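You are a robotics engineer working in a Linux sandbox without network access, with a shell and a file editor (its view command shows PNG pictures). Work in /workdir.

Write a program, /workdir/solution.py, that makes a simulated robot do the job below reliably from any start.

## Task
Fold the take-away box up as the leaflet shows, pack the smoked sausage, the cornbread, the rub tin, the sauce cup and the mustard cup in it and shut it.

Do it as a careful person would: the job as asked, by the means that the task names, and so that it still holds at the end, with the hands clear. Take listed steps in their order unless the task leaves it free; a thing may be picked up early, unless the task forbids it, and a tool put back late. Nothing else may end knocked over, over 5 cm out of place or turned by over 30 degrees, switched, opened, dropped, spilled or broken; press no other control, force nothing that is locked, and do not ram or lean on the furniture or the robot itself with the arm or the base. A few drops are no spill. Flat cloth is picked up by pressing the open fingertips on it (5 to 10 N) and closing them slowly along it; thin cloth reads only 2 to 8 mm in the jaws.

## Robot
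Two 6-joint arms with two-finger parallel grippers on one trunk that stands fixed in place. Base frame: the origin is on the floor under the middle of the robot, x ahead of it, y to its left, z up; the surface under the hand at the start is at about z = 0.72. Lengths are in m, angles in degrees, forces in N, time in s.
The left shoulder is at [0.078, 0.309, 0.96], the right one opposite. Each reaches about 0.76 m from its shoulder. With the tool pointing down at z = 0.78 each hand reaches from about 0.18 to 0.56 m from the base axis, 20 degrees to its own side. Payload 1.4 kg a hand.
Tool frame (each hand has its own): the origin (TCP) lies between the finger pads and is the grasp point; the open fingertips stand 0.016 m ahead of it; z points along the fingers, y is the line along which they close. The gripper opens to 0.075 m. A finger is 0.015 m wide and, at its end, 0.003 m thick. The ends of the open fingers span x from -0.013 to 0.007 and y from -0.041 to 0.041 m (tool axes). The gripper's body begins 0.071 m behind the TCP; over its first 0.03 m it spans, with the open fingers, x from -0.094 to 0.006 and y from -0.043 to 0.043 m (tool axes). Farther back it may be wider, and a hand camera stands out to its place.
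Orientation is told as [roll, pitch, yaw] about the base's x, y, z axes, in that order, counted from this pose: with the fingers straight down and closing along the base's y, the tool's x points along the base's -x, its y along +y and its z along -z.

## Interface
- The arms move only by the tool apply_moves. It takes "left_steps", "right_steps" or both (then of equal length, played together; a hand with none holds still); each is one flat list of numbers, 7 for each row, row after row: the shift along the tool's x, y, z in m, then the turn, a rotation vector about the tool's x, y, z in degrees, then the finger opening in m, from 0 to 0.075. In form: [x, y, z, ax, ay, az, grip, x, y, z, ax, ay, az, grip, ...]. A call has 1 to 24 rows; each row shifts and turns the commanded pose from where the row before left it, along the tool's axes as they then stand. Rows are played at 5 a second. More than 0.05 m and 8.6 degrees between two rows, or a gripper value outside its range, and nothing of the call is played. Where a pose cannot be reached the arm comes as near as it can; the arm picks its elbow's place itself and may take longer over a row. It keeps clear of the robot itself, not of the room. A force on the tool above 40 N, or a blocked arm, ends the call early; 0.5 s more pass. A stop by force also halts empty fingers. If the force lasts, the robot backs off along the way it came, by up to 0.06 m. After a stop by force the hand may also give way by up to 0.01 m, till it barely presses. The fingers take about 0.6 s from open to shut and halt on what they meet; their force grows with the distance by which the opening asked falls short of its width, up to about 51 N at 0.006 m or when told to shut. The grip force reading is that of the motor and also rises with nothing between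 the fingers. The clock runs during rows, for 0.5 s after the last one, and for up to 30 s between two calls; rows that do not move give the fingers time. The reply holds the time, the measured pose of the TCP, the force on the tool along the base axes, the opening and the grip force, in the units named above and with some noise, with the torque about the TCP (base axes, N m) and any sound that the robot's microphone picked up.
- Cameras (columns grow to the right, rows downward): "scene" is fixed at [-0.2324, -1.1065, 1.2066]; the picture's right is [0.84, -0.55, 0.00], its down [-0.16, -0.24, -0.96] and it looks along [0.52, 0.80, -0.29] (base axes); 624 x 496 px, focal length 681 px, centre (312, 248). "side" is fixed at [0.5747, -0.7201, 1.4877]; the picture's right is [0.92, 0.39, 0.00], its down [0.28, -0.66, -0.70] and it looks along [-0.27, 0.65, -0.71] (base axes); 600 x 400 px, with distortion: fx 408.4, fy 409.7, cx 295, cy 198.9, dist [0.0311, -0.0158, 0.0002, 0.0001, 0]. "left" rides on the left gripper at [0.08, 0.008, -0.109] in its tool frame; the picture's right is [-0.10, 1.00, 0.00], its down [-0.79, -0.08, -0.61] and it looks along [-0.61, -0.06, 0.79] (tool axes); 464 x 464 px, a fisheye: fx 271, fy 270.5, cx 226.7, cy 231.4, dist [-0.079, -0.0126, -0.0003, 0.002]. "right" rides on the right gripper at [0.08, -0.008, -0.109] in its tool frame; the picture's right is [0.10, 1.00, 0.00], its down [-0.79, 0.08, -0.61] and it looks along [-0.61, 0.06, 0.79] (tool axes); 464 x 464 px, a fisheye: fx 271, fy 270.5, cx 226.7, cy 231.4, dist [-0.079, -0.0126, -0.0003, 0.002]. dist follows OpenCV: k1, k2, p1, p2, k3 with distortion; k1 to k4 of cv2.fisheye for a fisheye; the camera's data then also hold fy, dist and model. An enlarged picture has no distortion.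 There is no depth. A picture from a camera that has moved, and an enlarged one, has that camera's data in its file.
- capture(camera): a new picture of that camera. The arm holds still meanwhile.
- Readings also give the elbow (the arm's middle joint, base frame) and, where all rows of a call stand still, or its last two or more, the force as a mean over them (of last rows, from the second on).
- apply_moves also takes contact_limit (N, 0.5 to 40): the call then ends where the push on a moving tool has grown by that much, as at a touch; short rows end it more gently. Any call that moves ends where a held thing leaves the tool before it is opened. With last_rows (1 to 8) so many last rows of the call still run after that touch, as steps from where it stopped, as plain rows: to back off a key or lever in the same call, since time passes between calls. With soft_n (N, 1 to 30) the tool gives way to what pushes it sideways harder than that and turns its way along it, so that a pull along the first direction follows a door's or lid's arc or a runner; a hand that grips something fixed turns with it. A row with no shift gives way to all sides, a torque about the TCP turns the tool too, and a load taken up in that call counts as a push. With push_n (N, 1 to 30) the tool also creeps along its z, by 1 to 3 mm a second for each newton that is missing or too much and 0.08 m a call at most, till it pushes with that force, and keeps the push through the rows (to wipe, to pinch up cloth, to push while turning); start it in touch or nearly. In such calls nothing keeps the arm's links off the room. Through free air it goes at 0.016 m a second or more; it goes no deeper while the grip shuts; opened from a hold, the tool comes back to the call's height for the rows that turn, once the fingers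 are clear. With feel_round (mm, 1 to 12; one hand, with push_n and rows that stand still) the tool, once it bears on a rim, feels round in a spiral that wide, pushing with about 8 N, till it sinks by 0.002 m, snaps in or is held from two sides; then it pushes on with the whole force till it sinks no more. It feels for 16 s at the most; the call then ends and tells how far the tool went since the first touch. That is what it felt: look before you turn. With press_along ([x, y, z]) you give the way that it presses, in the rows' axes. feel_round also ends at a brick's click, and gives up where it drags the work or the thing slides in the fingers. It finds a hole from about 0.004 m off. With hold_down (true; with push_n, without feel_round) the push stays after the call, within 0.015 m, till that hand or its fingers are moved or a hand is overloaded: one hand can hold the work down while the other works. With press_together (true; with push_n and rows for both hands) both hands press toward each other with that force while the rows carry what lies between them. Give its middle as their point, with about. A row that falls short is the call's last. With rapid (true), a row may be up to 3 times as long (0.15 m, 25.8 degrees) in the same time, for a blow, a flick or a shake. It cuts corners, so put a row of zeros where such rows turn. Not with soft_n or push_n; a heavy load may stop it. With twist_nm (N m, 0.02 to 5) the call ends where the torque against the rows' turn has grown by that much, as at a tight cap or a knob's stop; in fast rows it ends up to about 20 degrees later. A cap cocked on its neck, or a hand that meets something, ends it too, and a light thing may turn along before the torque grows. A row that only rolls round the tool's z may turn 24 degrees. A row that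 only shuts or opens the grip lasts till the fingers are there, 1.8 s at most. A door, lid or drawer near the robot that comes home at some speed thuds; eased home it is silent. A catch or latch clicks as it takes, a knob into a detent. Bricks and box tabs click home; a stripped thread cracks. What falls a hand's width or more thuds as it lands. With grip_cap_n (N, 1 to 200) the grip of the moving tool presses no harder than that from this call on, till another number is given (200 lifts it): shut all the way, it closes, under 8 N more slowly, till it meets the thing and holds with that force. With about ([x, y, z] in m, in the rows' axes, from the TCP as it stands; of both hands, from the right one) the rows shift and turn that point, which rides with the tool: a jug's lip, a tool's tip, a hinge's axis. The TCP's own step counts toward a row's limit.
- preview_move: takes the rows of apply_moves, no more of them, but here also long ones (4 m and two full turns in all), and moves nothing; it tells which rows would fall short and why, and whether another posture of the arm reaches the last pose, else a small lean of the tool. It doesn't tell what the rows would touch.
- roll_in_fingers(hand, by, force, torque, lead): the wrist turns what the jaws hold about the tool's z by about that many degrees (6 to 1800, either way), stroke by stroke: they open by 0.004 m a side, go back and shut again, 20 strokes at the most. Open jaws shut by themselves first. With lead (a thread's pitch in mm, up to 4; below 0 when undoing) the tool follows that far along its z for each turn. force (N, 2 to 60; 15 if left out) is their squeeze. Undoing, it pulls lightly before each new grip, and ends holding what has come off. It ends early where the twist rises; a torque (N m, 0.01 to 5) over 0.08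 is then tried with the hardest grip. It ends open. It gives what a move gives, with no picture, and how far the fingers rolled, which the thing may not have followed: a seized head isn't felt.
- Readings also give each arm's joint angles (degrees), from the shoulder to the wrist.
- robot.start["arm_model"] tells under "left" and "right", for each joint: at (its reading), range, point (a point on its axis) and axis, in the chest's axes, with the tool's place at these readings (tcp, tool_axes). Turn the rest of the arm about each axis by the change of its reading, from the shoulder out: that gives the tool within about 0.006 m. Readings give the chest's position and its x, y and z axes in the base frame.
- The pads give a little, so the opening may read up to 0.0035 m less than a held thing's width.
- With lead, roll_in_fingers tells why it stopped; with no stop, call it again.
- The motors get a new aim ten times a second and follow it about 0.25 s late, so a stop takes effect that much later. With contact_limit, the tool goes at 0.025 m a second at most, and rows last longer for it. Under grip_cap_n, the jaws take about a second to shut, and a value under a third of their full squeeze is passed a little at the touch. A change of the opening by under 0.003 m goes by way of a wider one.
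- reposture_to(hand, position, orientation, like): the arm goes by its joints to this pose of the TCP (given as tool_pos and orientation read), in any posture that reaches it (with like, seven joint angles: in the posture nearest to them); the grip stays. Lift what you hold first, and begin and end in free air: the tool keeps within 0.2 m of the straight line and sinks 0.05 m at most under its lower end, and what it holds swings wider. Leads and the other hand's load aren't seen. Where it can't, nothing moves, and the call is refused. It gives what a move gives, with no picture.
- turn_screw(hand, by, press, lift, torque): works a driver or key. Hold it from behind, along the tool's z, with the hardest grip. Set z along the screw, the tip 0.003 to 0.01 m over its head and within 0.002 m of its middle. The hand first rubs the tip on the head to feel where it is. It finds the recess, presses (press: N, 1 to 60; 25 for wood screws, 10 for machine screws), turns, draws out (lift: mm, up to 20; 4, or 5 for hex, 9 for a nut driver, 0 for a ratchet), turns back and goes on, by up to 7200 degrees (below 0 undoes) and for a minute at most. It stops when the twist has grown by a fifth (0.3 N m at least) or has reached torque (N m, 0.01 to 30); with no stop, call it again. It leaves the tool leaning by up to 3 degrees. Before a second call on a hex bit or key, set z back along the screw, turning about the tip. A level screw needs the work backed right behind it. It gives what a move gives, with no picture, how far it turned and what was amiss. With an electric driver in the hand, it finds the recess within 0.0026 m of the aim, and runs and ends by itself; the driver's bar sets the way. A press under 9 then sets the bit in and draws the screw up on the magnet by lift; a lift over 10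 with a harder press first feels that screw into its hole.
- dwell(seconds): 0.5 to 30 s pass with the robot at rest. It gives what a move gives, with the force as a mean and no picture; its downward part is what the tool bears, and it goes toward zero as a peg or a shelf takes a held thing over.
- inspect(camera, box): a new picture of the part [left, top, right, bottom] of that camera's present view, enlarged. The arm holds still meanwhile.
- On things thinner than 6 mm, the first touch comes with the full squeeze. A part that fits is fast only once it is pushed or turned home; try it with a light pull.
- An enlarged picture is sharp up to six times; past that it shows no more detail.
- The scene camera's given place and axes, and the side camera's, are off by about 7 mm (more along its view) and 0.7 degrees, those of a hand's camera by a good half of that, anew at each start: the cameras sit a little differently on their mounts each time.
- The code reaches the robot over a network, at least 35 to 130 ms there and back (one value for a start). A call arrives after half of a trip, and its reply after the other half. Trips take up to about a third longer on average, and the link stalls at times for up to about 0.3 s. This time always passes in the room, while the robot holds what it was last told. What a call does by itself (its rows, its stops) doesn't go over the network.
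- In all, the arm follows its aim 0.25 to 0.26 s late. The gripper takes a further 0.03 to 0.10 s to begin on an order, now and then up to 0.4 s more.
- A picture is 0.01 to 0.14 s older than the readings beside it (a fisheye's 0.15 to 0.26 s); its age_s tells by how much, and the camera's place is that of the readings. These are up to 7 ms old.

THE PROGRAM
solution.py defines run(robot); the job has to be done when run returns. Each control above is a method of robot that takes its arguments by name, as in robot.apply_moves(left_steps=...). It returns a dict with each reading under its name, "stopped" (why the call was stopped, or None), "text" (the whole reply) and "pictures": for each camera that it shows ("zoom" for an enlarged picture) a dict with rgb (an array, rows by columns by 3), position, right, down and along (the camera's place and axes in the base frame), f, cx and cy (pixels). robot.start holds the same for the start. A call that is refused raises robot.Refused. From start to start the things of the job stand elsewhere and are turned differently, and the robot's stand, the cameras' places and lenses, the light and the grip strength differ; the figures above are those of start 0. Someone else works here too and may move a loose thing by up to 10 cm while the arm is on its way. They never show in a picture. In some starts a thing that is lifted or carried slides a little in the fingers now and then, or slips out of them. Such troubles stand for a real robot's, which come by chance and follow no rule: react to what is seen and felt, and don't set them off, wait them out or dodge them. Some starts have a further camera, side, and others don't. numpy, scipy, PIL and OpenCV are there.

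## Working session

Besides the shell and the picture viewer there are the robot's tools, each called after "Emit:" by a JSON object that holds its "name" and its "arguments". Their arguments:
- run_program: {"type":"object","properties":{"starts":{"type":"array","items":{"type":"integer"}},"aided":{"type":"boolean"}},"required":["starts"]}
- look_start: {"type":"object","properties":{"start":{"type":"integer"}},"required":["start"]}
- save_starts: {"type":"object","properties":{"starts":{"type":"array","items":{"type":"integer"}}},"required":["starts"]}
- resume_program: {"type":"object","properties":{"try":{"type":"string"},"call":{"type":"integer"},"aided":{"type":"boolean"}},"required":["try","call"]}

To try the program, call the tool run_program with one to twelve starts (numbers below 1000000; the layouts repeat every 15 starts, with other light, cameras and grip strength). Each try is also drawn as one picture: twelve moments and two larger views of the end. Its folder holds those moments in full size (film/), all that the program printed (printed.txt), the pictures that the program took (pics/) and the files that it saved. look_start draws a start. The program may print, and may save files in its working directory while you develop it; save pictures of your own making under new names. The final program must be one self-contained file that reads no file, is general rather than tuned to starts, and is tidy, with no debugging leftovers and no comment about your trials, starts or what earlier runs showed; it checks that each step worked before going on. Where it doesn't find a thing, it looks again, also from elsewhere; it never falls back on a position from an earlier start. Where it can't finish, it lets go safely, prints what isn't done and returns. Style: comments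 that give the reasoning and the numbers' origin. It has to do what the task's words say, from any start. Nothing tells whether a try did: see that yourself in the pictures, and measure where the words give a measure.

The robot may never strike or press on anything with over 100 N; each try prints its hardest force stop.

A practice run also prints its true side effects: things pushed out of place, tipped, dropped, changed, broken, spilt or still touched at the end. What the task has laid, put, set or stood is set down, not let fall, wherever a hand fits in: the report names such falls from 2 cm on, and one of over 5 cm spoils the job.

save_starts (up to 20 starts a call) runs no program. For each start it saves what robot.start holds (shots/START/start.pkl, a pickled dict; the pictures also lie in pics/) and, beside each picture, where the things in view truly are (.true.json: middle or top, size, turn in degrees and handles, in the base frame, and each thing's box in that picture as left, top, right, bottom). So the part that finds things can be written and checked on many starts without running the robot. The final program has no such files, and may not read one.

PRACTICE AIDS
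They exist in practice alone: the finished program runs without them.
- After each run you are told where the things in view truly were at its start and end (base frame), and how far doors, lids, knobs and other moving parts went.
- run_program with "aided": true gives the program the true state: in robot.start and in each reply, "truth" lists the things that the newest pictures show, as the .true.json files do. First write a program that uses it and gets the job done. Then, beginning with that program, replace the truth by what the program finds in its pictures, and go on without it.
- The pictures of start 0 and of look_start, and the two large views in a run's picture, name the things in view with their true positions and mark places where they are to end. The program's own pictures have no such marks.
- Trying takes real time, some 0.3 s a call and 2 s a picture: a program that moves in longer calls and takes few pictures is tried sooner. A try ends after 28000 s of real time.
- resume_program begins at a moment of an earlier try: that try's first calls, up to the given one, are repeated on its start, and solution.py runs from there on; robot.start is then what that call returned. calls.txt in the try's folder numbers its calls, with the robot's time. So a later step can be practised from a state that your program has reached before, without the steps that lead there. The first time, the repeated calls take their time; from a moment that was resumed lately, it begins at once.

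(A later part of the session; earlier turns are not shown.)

```bash
cd /workdir; cat src/box.py; cat src/plan.py
```

```text
# ---------------------------------------------------------------- the box

# Box frame: origin on the table under the floor's middle, y toward the lid, x across. Panels are given as they
# lie in the flat blank: parent, a point on the crease, the way the panel extends from it, and its outline.
CARD = 0.003
PANELS = {'floor': (None, None, None, [(-.1015, -.089), (.1015, -.089), (.1015, .089), (-.1015, .089)])}
for name, parent, y0, y1, w0, w1 in (('front', 'floor', -.089, -.142, .102, .102), ('top', 'front', -.142, -.149, .0985, .0985),
                                     ('inner', 'top', -.149, -.1997, .0985, .096), ('back', 'floor', .089, .142, .102, .102),
                                     ('lid', 'back', .142, .310, .097, .097), ('flap', 'lid', .310, .356, .095, .082)):
    PANELS[name] = (parent, (0, y0), (0, np.sign(y0)), [(-w0, y0), (w0, y0), (w1, y1), (-w1, y1)])
for x, tag in ((1, '+'), (-1, '-')):
    PANELS['side' + tag] = ('floor', (.1015 * x, 0), (x, 0), np.multiply([(.1015, -.0857), (.1545, -.0857), (.1545, .0857), (.1015, .0857)], (x, 1)))
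    for y, end in ((-1, 'front ear'), (1, 'back ear')):
        PANELS[end + tag] = ('side' + tag, (.129 * x, .0857 * y), (0, y),
                             np.multiply([(.105, .0857), (.153, .0857), (.153, .126), (.141, .1455), (.105, .1455)], (x, y)))
    PANELS['wing' + tag] = ('lid', (.097 * x, .242), (x, 0), np.multiply(
        [(.097, .149), (.108, .152), (.122, .164), (.134, .18), (.142, .198), (.142, .286), (.097, .304)], (x, 1)))


def unfold(angles):
    """For each panel, the transform from its place in the flat blank to its place at these crease angles (degrees)."""
    T = {'floor': np.eye(4)}
    for name, (parent, point, out, _) in PANELS.items():
        if parent:
            p = np.array([*point, CARD / 2])
            R = rv(rad(angles.get(name, 0)) * np.array([out[1], -out[0], 0.0]))
            T[name] = T[parent] @ pose(p - R @ p, R)
    return T


def slabs(B, angles, without=()):
    """The panels as (pose, half size) of cuboids in the base frame."""
    out = []
    for name, T in unfold(angles).items():
        if name not in without:
            low, high = np.min(PANELS[name][3], 0), np.max(PANELS[name][3], 0)
            out.append((B @ T @ pose([*(low + high) / 2, CARD / 2]), np.array([*(high - low) / 2, CARD / 2])))
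    return out


# ---------------------------------------------------------------- choosing postures

# The arm as balls: link (see frames), centre, radius, and which finger the ball rides on.
BALLS = np.array(
    [[4, x, f * y, z, r, f] for x, y, z, r in ((0, .002, .011, .005), (-.002, .003, .001, .007), (0, .005, -.01, .007), (-.014, .005, -.011, .007),
                                              (0, .006, -.023, .008), (-.025, .006, -.023, .008),
                                              (-.003, .01, -.04, .011), (-.045, .01, -.04, .011), (-.007, .013, -.055, .014),
                                              (-.045, .013, -.057, .014), (-.082, .013, -.056, .014)) for f in (1, -1)]
    + [[4, x, y, -.081, .018, 0] for x in (-.08, -.044, -.008) for y in (-.043, 0, .043)]
    + [[4, .088, 0, -.115, .018, 0], [4, .055, 0, -.11, .009, 0], [4, .025, 0, -.11, .01, 0],
       [3, 0, 0, .045, .032, 0], [3, 0, 0, 0, .03, 0], [2, -.035, 0, .068, .03, 0], [2, -.068, 0, .068, .034, 0], [2, 0, 0, 0, .046, 0],
       [1, 0, 0, .19, .031, 0], [1, 0, 0, .13, .034, 0], [1, -.012, 0, .07, .042, 0], [1, 0, 0, 0, .052, 0]])
RADII = BALLS[:, 4]
FINGERTIPS = 4
TABLE = 0.72
TRUNK = (pose([0, 0, 0.835]), np.array([0.162, 0.45, 0.035]))


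def balls(q, s, width):
    F = np.stack(frames(q, s), -3)[..., BALLS[:, 0].astype(int), :, :]
    return apply(F, BALLS[:, 1:4] + np.multiply.outer(np.multiply.outer(width, BALLS[:, 5]), [0, 0.5, 0]))


def clearance(X, cuboids):
    """Each point's distance from the nearest of the cuboids."""
    best = np.full(X.shape[:-1], 1.0)
    for T, half in cuboids:
        d = np.abs((X - T[:3, 3]) @ T[:3, :3]) - half
        best = np.minimum(best, norm(np.maximum(d, 0)) + np.minimum(d.max(-1), 0))
    return best


def gaps(C, cuboids):
    return clearance(C, cuboids) - RADII


def body_gap(C):
    column = norm(np.stack([C[..., 0] - 0.06, np.abs(C[..., 1]) - 0.3, np.maximum(C[..., 2] - 0.99, 0)], -1)) - 0.07 - RADII
    return np.minimum(gaps(C, [TRUNK]), column)[..., :-4].min(-1)


def arm_gap(C, D):
    C, D = np.float32(C), np.float32(D)
    d2 = (C * C).sum(-1)[..., :, None] + (D * D).sum(-1)[..., None, :] - 2 * C @ np.swapaxes(D, -1, -2)
    return (np.sqrt(np.maximum(d2, 0)) - np.float32(RADII[:, None] + RADII)).min((-1, -2))


def short(gap, least, ample):
    """Cost of a clearance: nothing when ample, 1 at the least that will do, steeply more below."""
    u = np.maximum((ample - gap) / (ample - least), 0)
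    return u * u + 20 * np.maximum(u - 1, 0)


def attitudes(leans=(0, 12, 24, 36, 48), step=15):
    """Tool orientations: every spin about the fingers, leaning by these angles from straight down toward every side."""
    tilts = [rv(rad(lean) * np.array([np.cos(a), np.sin(a), 0])) for lean in leans
             for a in np.linspace(0, 2 * np.pi, min(16, 1 + int(lean * 0.6)), endpoint=False)]
    return (np.array(tilts)[:, None] @ RZ(np.arange(0, 360, step)) @ DOWN).reshape(-1, 3, 3)


def tip_at(p, R, at=TIP):
    return pose(p - mul(R, at), R)


class Plan:
    """One arm's way through some poses T (box frame), with the arm's balls C at each, and its cost."""

    def __init__(self, arm, T, q, C, cost, index, grip):
        self.arm, self.T, self.q, self.C, self.cost, self.index, self.grip = arm, T, q, C, cost, index, grip


def options(arm, T, width, cost=0.0, card=(), fixed=(), keep=40, frame=np.eye(4), pushes=None):
    """The best of the candidate ways T (way, step, 4, 4) for this arm. card holds the box's slabs at each step; the
    fingertips may touch those, and the table. fixed are things to keep well clear of."""
    q, room = ik(T, arm.s)
    room = room.min(1)
    index = np.flatnonzero((room > rad(2.5)) & (np.abs(np.diff(q, axis=1)).max((1, 2), initial=0) < 1.2))
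    q = q[index]
    C = balls(q, arm.s, width)
    cost = np.broadcast_to(cost, len(T))[index] + short(room[index], rad(3), rad(14)) + short(body_gap(C).min(1), 0.018, 0.04)
    cost += short((C[..., 2] - RADII - TABLE)[..., FINGERTIPS:].min((1, 2)), 0.003, 0.01)
    cost += short(gaps(C, fixed).min((1, 2)), 0.008, 0.03)
    if len(card):
        near = np.min([gaps(C[:, i], cuboids) for i, cuboids in enumerate(card)], 0)
        cost += short(near[:, FINGERTIPS:FINGERTIPS + 4].min(1), -0.003, 0.004) + short(near[:, FINGERTIPS + 4:FINGERTIPS + 12].min(1), 0.002, 0.012)
        cost += short(near[:, FINGERTIPS + 12:].min(1), 0.008, 0.025)
    plans = [Plan(arm, inv(frame) @ T[index[i]], q[i], C[i], cost[i], index[i], np.ravel(width)[0]) for i in np.argsort(cost)[:keep]]
    for plan in plans if pushes is not None else ():
        # Under a push the commanded arm lies beyond the real one. The robot keeps that one clear of itself too, and
        # calls the arm blocked when a joint is 10 degrees short of its command, or the tool 0.11 m.
        forces = np.broadcast_to(pushes, T.shape[:2] + (3,))[plan.index]
        bends = np.array([arm.bend(q, force, TIP) for q, force in zip(plan.q, forces)])
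        driven = balls(plan.q + bends, arm.s, width)
        plan.C = np.r_[plan.C, driven]
        plan.cost += short(body_gap(driven).min(), 0.012, 0.03) + short(10 - np.degrees(np.abs(bends).max()), 0.7, 2.5)
        plan.cost += short(0.11 - norm(driven[:, 0] - plan.C[:len(driven), 0]).max(), 0.005, 0.025)
    return plans


def effort(plan):
    """A slight cost for getting there, so that an arm doesn't swing round for nothing."""
    return 0.12 * np.abs(plan.q[0] - plan.arm.qd).max()


def alone(plans):
    return min(((plan.cost + effort(plan), plan) for plan in plans), key=lambda best: best[0], default=(np.inf,))


def pair(first, second):
    """The cost, and the plan of the first list and the one of the second, whose arm stands still, that go best together."""
    best = (np.inf,)
    if first and second:
        D = np.array([b.C[-3::2] for b in second])
        costs = np.array([b.cost + effort(b) for b in second])
        for a in sorted(first, key=lambda plan: plan.cost):
            hope = np.flatnonzero(a.cost + effort(a) + costs < best[0])
            # The last pose is mostly the nearest, so it sorts out most pairs at little cost.
            for C, keep in ((a.C[-1:], 10), (a.C, 1)):
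                total = a.cost + effort(a) + costs[hope] + short(arm_gap(C[:, None, None], D[hope]).min((0, 2)), 0.02, 0.05)
                hope = hope[np.argsort(total)[:keep]]
            if len(hope) and total.min() < best[0]:
                best = (total.min(), a, second[hope[0]])
    return best


def route(arm, goal, cuboids, others):
    """Joint angles to swing through to the goal, clear of the cuboids, the table and the other arm's balls; else None."""
    start, margin = arm.qd, 0.045 if arm.load else 0.015

    def slack(q):
        C = balls(q, arm.s, arm.grip)
        return np.minimum.reduce([gaps(C, cuboids).min(-1) - margin, (C[..., 2] - RADII).min(-1) - TABLE - 0.02,
                                  body_gap(C) - 0.025, arm_gap(C, others) - 0.025])

    need = min(0, slack(np.array([start, goal])).min() - 0.002)
    t = np.linspace(0, 1, 22)[:, None]
    if slack(start + t * (goal - start)).min() >= need:
        return [goal]
    rng = np.random.default_rng(0)
    for spread in (0.15, 0.3, 0.55):
        via = start + rng.uniform(0.1, 0.9, (150, 1)) * (goal - start) + rng.normal(size=(150, 6)) * spread * [1, 0.7, 0.7, 1, 1, 1.5]
        via = np.clip(via, LIMITS[0] + 0.1, LIMITS[1] - 0.1)
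        via = via[(slack(via) > 0) & (ik(fk(via, arm.s), arm.s)[1] > 0.05) & (np.abs(via[:, 4] - np.pi / 2) < 1.2)]
        for v in sorted(via, key=lambda v: norm(v - start) + norm(v - goal))[:50]:
            if slack(np.r_[start + t * (v - start), v + t * (goal - v)]).min() >= need:
                return [v, goal]
```

```bash
cd /workdir; grep -E "aim|ready|TROUBLE|measure" runs/038_start2[02]/log.txt runs/040_start20/log.txt | cut -c1-200 | head -40; grep -B1 -A4 "slid " runs/052_start2[0123]/log.txt | grep -v "aim " | cut -c1-190 | head -40
```

```text
runs/038_start20/log.txt:18 t34 measure side+ |  
runs/038_start20/log.txt:29 t56 measure side+ | side+=24 
runs/038_start20/log.txt:34 t68 measure side+ |  
runs/038_start20/log.txt:37 t72 ready r 168,39,8 e 4,4,-1 F 5,3,8 w0 g40 l -11,-9,-0/-48,-74,-0 e 1,1,-3 F -3,1,21 w74 g0 |  
runs/038_start20/log.txt:44 t89 measure side+ | side+=95 backE+=-43 frontE+=-43 
runs/038_start20/log.txt:45 t89 measure side+ |  
runs/038_start20/log.txt:67 t127 measure side- |  
runs/038_start20/log.txt:77 t145 measure side- |  
runs/038_start20/log.txt:STOP stopped in row 15 (right hand): the arm was blocked (hand on something outside); the commanded pose is now the measured one [('right', array([ 0.1,  5.5,  3.3, 10.8, -0.4
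runs/038_start20/log.txt:TROUBLE a move fell short: stopped in row 15 (right hand): the arm was blocked (hand on something outside); the commanded pose is now the measured one
runs/038_start20/log.txt:86 t163 measure floor | side-=6 | dB 2,0 0
runs/038_start20/log.txt:96 t183 measure side- |  | dB 2,0 0
runs/038_start22/log.txt:19 t39 measure side+ | side+=15 
runs/038_start22/log.txt:24 t50 measure side+ |  
runs/038_start22/log.txt:27 t54 ready r 171,39,6 e 3,4,0 F 3,3,16 w0 g44 l -19,-12,3/-54,-77,3 e -3,-4,-0 F -1,-2,20 w75 g0 |  
runs/038_start22/log.txt:35 t73 measure side+ | side+=73 
runs/038_start22/log.txt:36 t73 measure side+ |  
runs/038_start22/log.txt:41 t84 measure side+ |  
runs/038_start22/log.txt:44 t87 ready r 127,-3,38 e -2,-3,0 F 0,1,-1 w0 g44 l -64,-35,2/8,-53,3 e 4,-2,-1 F 1,-5,21 w75 g0 |  
runs/038_start22/log.txt:50 t104 measure side+ | side+=94 backE+=-40 frontE+=-40 
runs/038_start22/log.txt:51 t104 measure side+ |  
runs/038_start22/log.txt:70 t135 measure side- |  | dB 8,1 0
runs/038_start22/log.txt:81 t157 measure side- | side-=20 | dB 2,1 0
runs/038_start22/log.txt:86 t167 measure side- |  
runs/038_start22/log.txt:89 t170 ready r -169,35,7 e 2,-0,-1 F 5,2,1 w0 g44 l 41,-30,4/-25,-66,3 e 10,-3,0 F 3,-4,28 w75 g0 |  
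runs/038_start22/log.txt:STOP stopped in row 2 (right hand): the arm was blocked (hand on something outside); the commanded pose is now the measured one [('right', array([ 1.8,  4.7,  3.7, 13.5,  0.1,
runs/038_start22/log.txt:TROUBLE a move fell short: stopped in row 2 (right hand): the arm was blocked (hand on something outside); the commanded pose is now the measured one
runs/038_start22/log.txt:93 t178 measure floor | side-=76 backE-=-1 frontE-=-2 side+=93 | dB 32,2 -4
runs/038_start22/log.txt:98 t185 measure side- |  
runs/038_start22/log.txt:101 t189 ready r -134,34,38 e -1,-1,-2 F 2,1,2 w0 g39 l 22,-27,10/-42,-65,10 e -3,2,7 F -1,0,1 w75 g0 | side-=39 | dB 11,-3 2
runs/038_start22/log.txt:106 t204 measure side- | side-=54 | dB -26,-0 4
runs/038_start22/log.txt:107 t204 measure side- |  
runs/038_start22/log.txt:112 t212 measure side- |  
runs/038_start22/log.txt:115 t216 ready r -154,33,32 e -4,-2,0 F 2,0,-2 w0 g40 l 25,-29,12/-39,-68,13 e -5,-3,10 F -1,-1,1 w75 g0 |  
runs/038_start22/log.txt:120 t231 measure side- | side-=67 | dB -13,0 -2
runs/038_start22/log.txt:121 t231 measure side- |  
runs/040_start20/log.txt:22 t39 measure side+ |  
runs/040_start20/log.txt:35 t63 measure side+ | side+=22 
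runs/040_start20/log.txt:42 t76 measure side+ |  
runs/040_start20/log.txt:43 t78 ready l 165,-0,8 e -1,-0,-0 F -0,-0,2 w0 g36 r 8,43,3/-67,42,2 e 4,-3,-1 F 0,3,20 w75 g0 |  
runs/052_start20/log.txt-  look l 87 0.89 [-5. -3. -4.] [-0.5 -0.1 -0.1]
runs/052_start20/log.txt:16 t53 slid l 101,-4,3/64,61,8 e -4,16,3 F -1,3,13 w75 g0 |  | dB 3,1 -1
runs/052_start20/log.txt-  look l 7 0.07 [12. 11.  2.] [0.  0.3 4. ]
runs/052_start20/log.txt-  cheat [40. 75.]
runs/052_start20/log.txt-PLAN side+ 3.3 ['r']
runs/052_start20/log.txt-PLACE 1.0 [ 0.4   -0.078] 131.0
runs/052_start20/log.txt:25 t99 slid l 97,-1,3/60,64,4 e 9,10,1 F -1,5,14 w75 g0 |  
runs/052_start20/log.txt-  look l 8 0.09 [-0.  2. -0.] [-0.  -0.1 -0.2]
runs/052_start20/log.txt-  cheat [40. 79.]
runs/052_start20/log.txt-PLAN side+ 3.1 ['r']
runs/052_start20/log.txt-  look r 56 0.98 [ 5.  5. -2.] [ 0.2 -0.2  0.7]
--
runs/052_start20/log.txt-63 t170 ready r 170,38,5 e 3,3,-1 F 1,3,10 w0 g39 l 3,-53,4/-62,-17,4 e 7,8,1 F 0,-0,16 w75 g0 |  
runs/052_start20/log.txt-TROUBLE the side+ does not follow the finger
runs/052_start20/log.txt-  look l 69 0.68 [20. -1.  0.] [0.3 0.2 0.4]
runs/052_start20/log.txt-73 t188 measure floor | side+=92 backE+=-38 frontE+=-38 | dB -21,1 -2
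runs/052_start20/log.txt-74 t188 measure floor |  
--
runs/052_start20/log.txt-PLACE 1.0 [0.387 0.021] 135.0
runs/052_start20/log.txt:83 t233 slid r 130,-110,32 e 1,-1,1 F 2,2,0 w2 g51 |  | dB 62,-32 -48
runs/052_start20/log.txt-PLAN side- 0.8 ['r']
runs/052_start20/log.txt-93 t246 closed r -154,31,1/-89,31,3 e 2,1,0 F -2,-1,9 w65 g5 |  
runs/052_start20/log.txt-94 t252 shut P24-24 lean0 r -154,32,-3/-89,32,-0 e 0,1,-3 F -1,-1,24 w64 g14 |  
runs/052_start20/log.txt-95 t256 rolled r -134,33,24/-92,34,0 e 5,3,-6 F 2,-1,26 w48 g0 | side-=14 
--
runs/052_start20/log.txt-110 t276 ready r -170,33,10 e -1,-2,6 F -1,0,1 w0 g40 l 13,-19,1/66,-72,1 e 0,-0,-2 F -1,1,18 w75 g0 |  
runs/052_start20/log.txt-119 t294 measure side- | side-=93 backE-=-40 frontE-=-40 
runs/052_start20/log.txt-120 t294 measure side- |  
runs/052_start20/log.txt-MARK s1 121
runs/052_start20/log.txt-PLAN front ear+ 0.3 ['l', 'r']
--
runs/052_start20/log.txt-PLACE 0.3 [0.417 0.005] -170.0
runs/052_start20/log.txt:164 t401 slid r 28,75,32 e -0,3,1 F 0,-0,-2 w2 g51 | side+=86 | dB -30,-7 54 z3 t1
runs/052_start20/log.txt-PLAN front ear- 0.2 ['l', 'r']
runs/052_start20/log.txt-174 t416 measure front ear- |  
runs/052_start20/log.txt-177 t419 ready l -104,-119,35/-142,-106,33 e 0,3,1 F 2,-1,2 w40 g0 r -23,199,2/29,147,2 e 1,3,-1 F -0,0,18 w74 g0 |  
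runs/052_start20/log.txt-179 t426 twisted l -72,-61,29 e 10,-4,-7 F -3,3,0 w3 g51 | frontE-=131 side-=84 | dB 2,-0 1
--
runs/052_start20/log.txt-PLACE 1.0 [0.383 0.009] 171.0
runs/052_start20/log.txt:225 t524 slid l 119,-46,32 e 0,0,1 F -0,2,-1 w2 g51 |  | dB 24,-11 -19 z2 t1
```

```bash
cd /workdir && cat place.py; cat tmp/p10.py; ls -d runs/049_* runs/076_* runs/050_* runs/052_* | tr '\n' ' '; ls runs/052_start21 runs/050_*/ | head -30
```

```text
# cost of plans vs. box placement (no obstacles). usage: from place import *
import os,pickle,time,sys,numpy as np
_st=pickle.load(open('/workdir/runs/037_start22/survey.pkl','rb'))[0]
os.chdir('/tmp'); _n=__name__; exec(open('/workdir/solution.py').read()); log=print
class _R: start=_st; Refused=KeyError
def make(x,y,yaw,**ang):
    j=Job(_R); j.B=pose([x,y,.72],RZ(yaw)); j.bare=np.ones(GRID.shape[:2]); j.angles.update(ang); j.goods={}
    for a in j.rig.arms: a.qd=j.home(a)
    return j
def why(j,p,card=None):
    a=p.arm; C=p.C[:len(p.q)]; T=fk(p.q,a.s)
    return '%s c%.1f room%.0f body%.0f tab%.0f z%s x%s'%(a.side[0],p.cost,np.degrees(ik(T,a.s)[1].min()),body_gap(C).min()*1e3,(C[...,2]-RADII-TABLE)[:,4:].min()*1e3,T[-1,:3,2].round(1),T[-1,:3,0].round(1))
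SIDES={'side+':90,'side-':90}
EARS_={**SIDES,**{e+s:82 for e in('front ear','back ear') for s in'+-'}}
FRONT={**EARS_,'front':90,'top':90,'inner':90,'front ear+':90,'front ear-':90}
ALL={**FRONT,'flap':95,'wing+':82,'wing-':82}
def marked(f,**ang):
    global RESUME; RESUME=f; j=restore(_R)[0]; j.angles.update(ang); return j
import sys; sys.path.insert(0,'/workdir'); sys.path.insert(0,'/workdir/tmp')
from place import *
import place,cv2
def drag(j,goal,plan): j.B=goal; j.hist.append(goal)
Job.drag=drag
out=[]
def lg(*a): out.append(' '.join(map(str,a)))
place.log=lg
for s in sys.argv[1:]:
    j=marked('/workdir/runs/049_start%s/mark_s0.pkl'%s); j.hist=[]; j.goods={}; t=time.time(); out.clear()
    for i,step in enumerate(STEPS):
        parts=list(step)
        while parts:
            try: part,plans=j.choose(parts,j.ahead(i))
            except Trouble as e: out.append('FAIL'); part=parts[0]; plans=[]
            for p in plans: p.arm.qd=p.q[0]
            if part in EARS and plans and plans[0].choice[-1]<100: j.angles[part]=15; continue
            j.angles.update(step[part][0]); parts.remove(part)
            if 'side' in part: j.angles.update({'front ear'+part[-1]:-40,'back ear'+part[-1]:-40})
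    print('==',s,'%.0fs'%(time.time()-t),'; '.join(out).replace('PLAN ','').replace("'",'').replace(', ','').replace(' ear','E'),flush=True)
runs/049_start0 runs/049_start10 runs/049_start11 runs/049_start12 runs/049_start13 runs/049_start14 runs/049_start2 runs/049_start3 runs/049_start4 runs/049_start5 runs/049_start8 runs/049_start9 runs/050_start10 runs/050_start20 runs/050_start22 runs/050_start3 runs/052_start20 runs/052_start21 runs/052_start22 runs/052_start23 runs/076_start0 runs/076_start10 runs/076_start11 runs/076_start13 runs/076_start2 runs/076_start3 runs/076_start5 runs/076_start9 runs/050_start10/:
calls.txt
film
film.png
log.txt
looks.pkl
pics
printed.txt
solution.py

runs/050_start20/:
calls.txt
film
film.png
log.txt
looks.pkl
pics
printed.txt
solution.py

runs/050_start22/:
calls.txt
film
film.png
log.txt
looks.pkl
pics
printed.txt
solution.py
```

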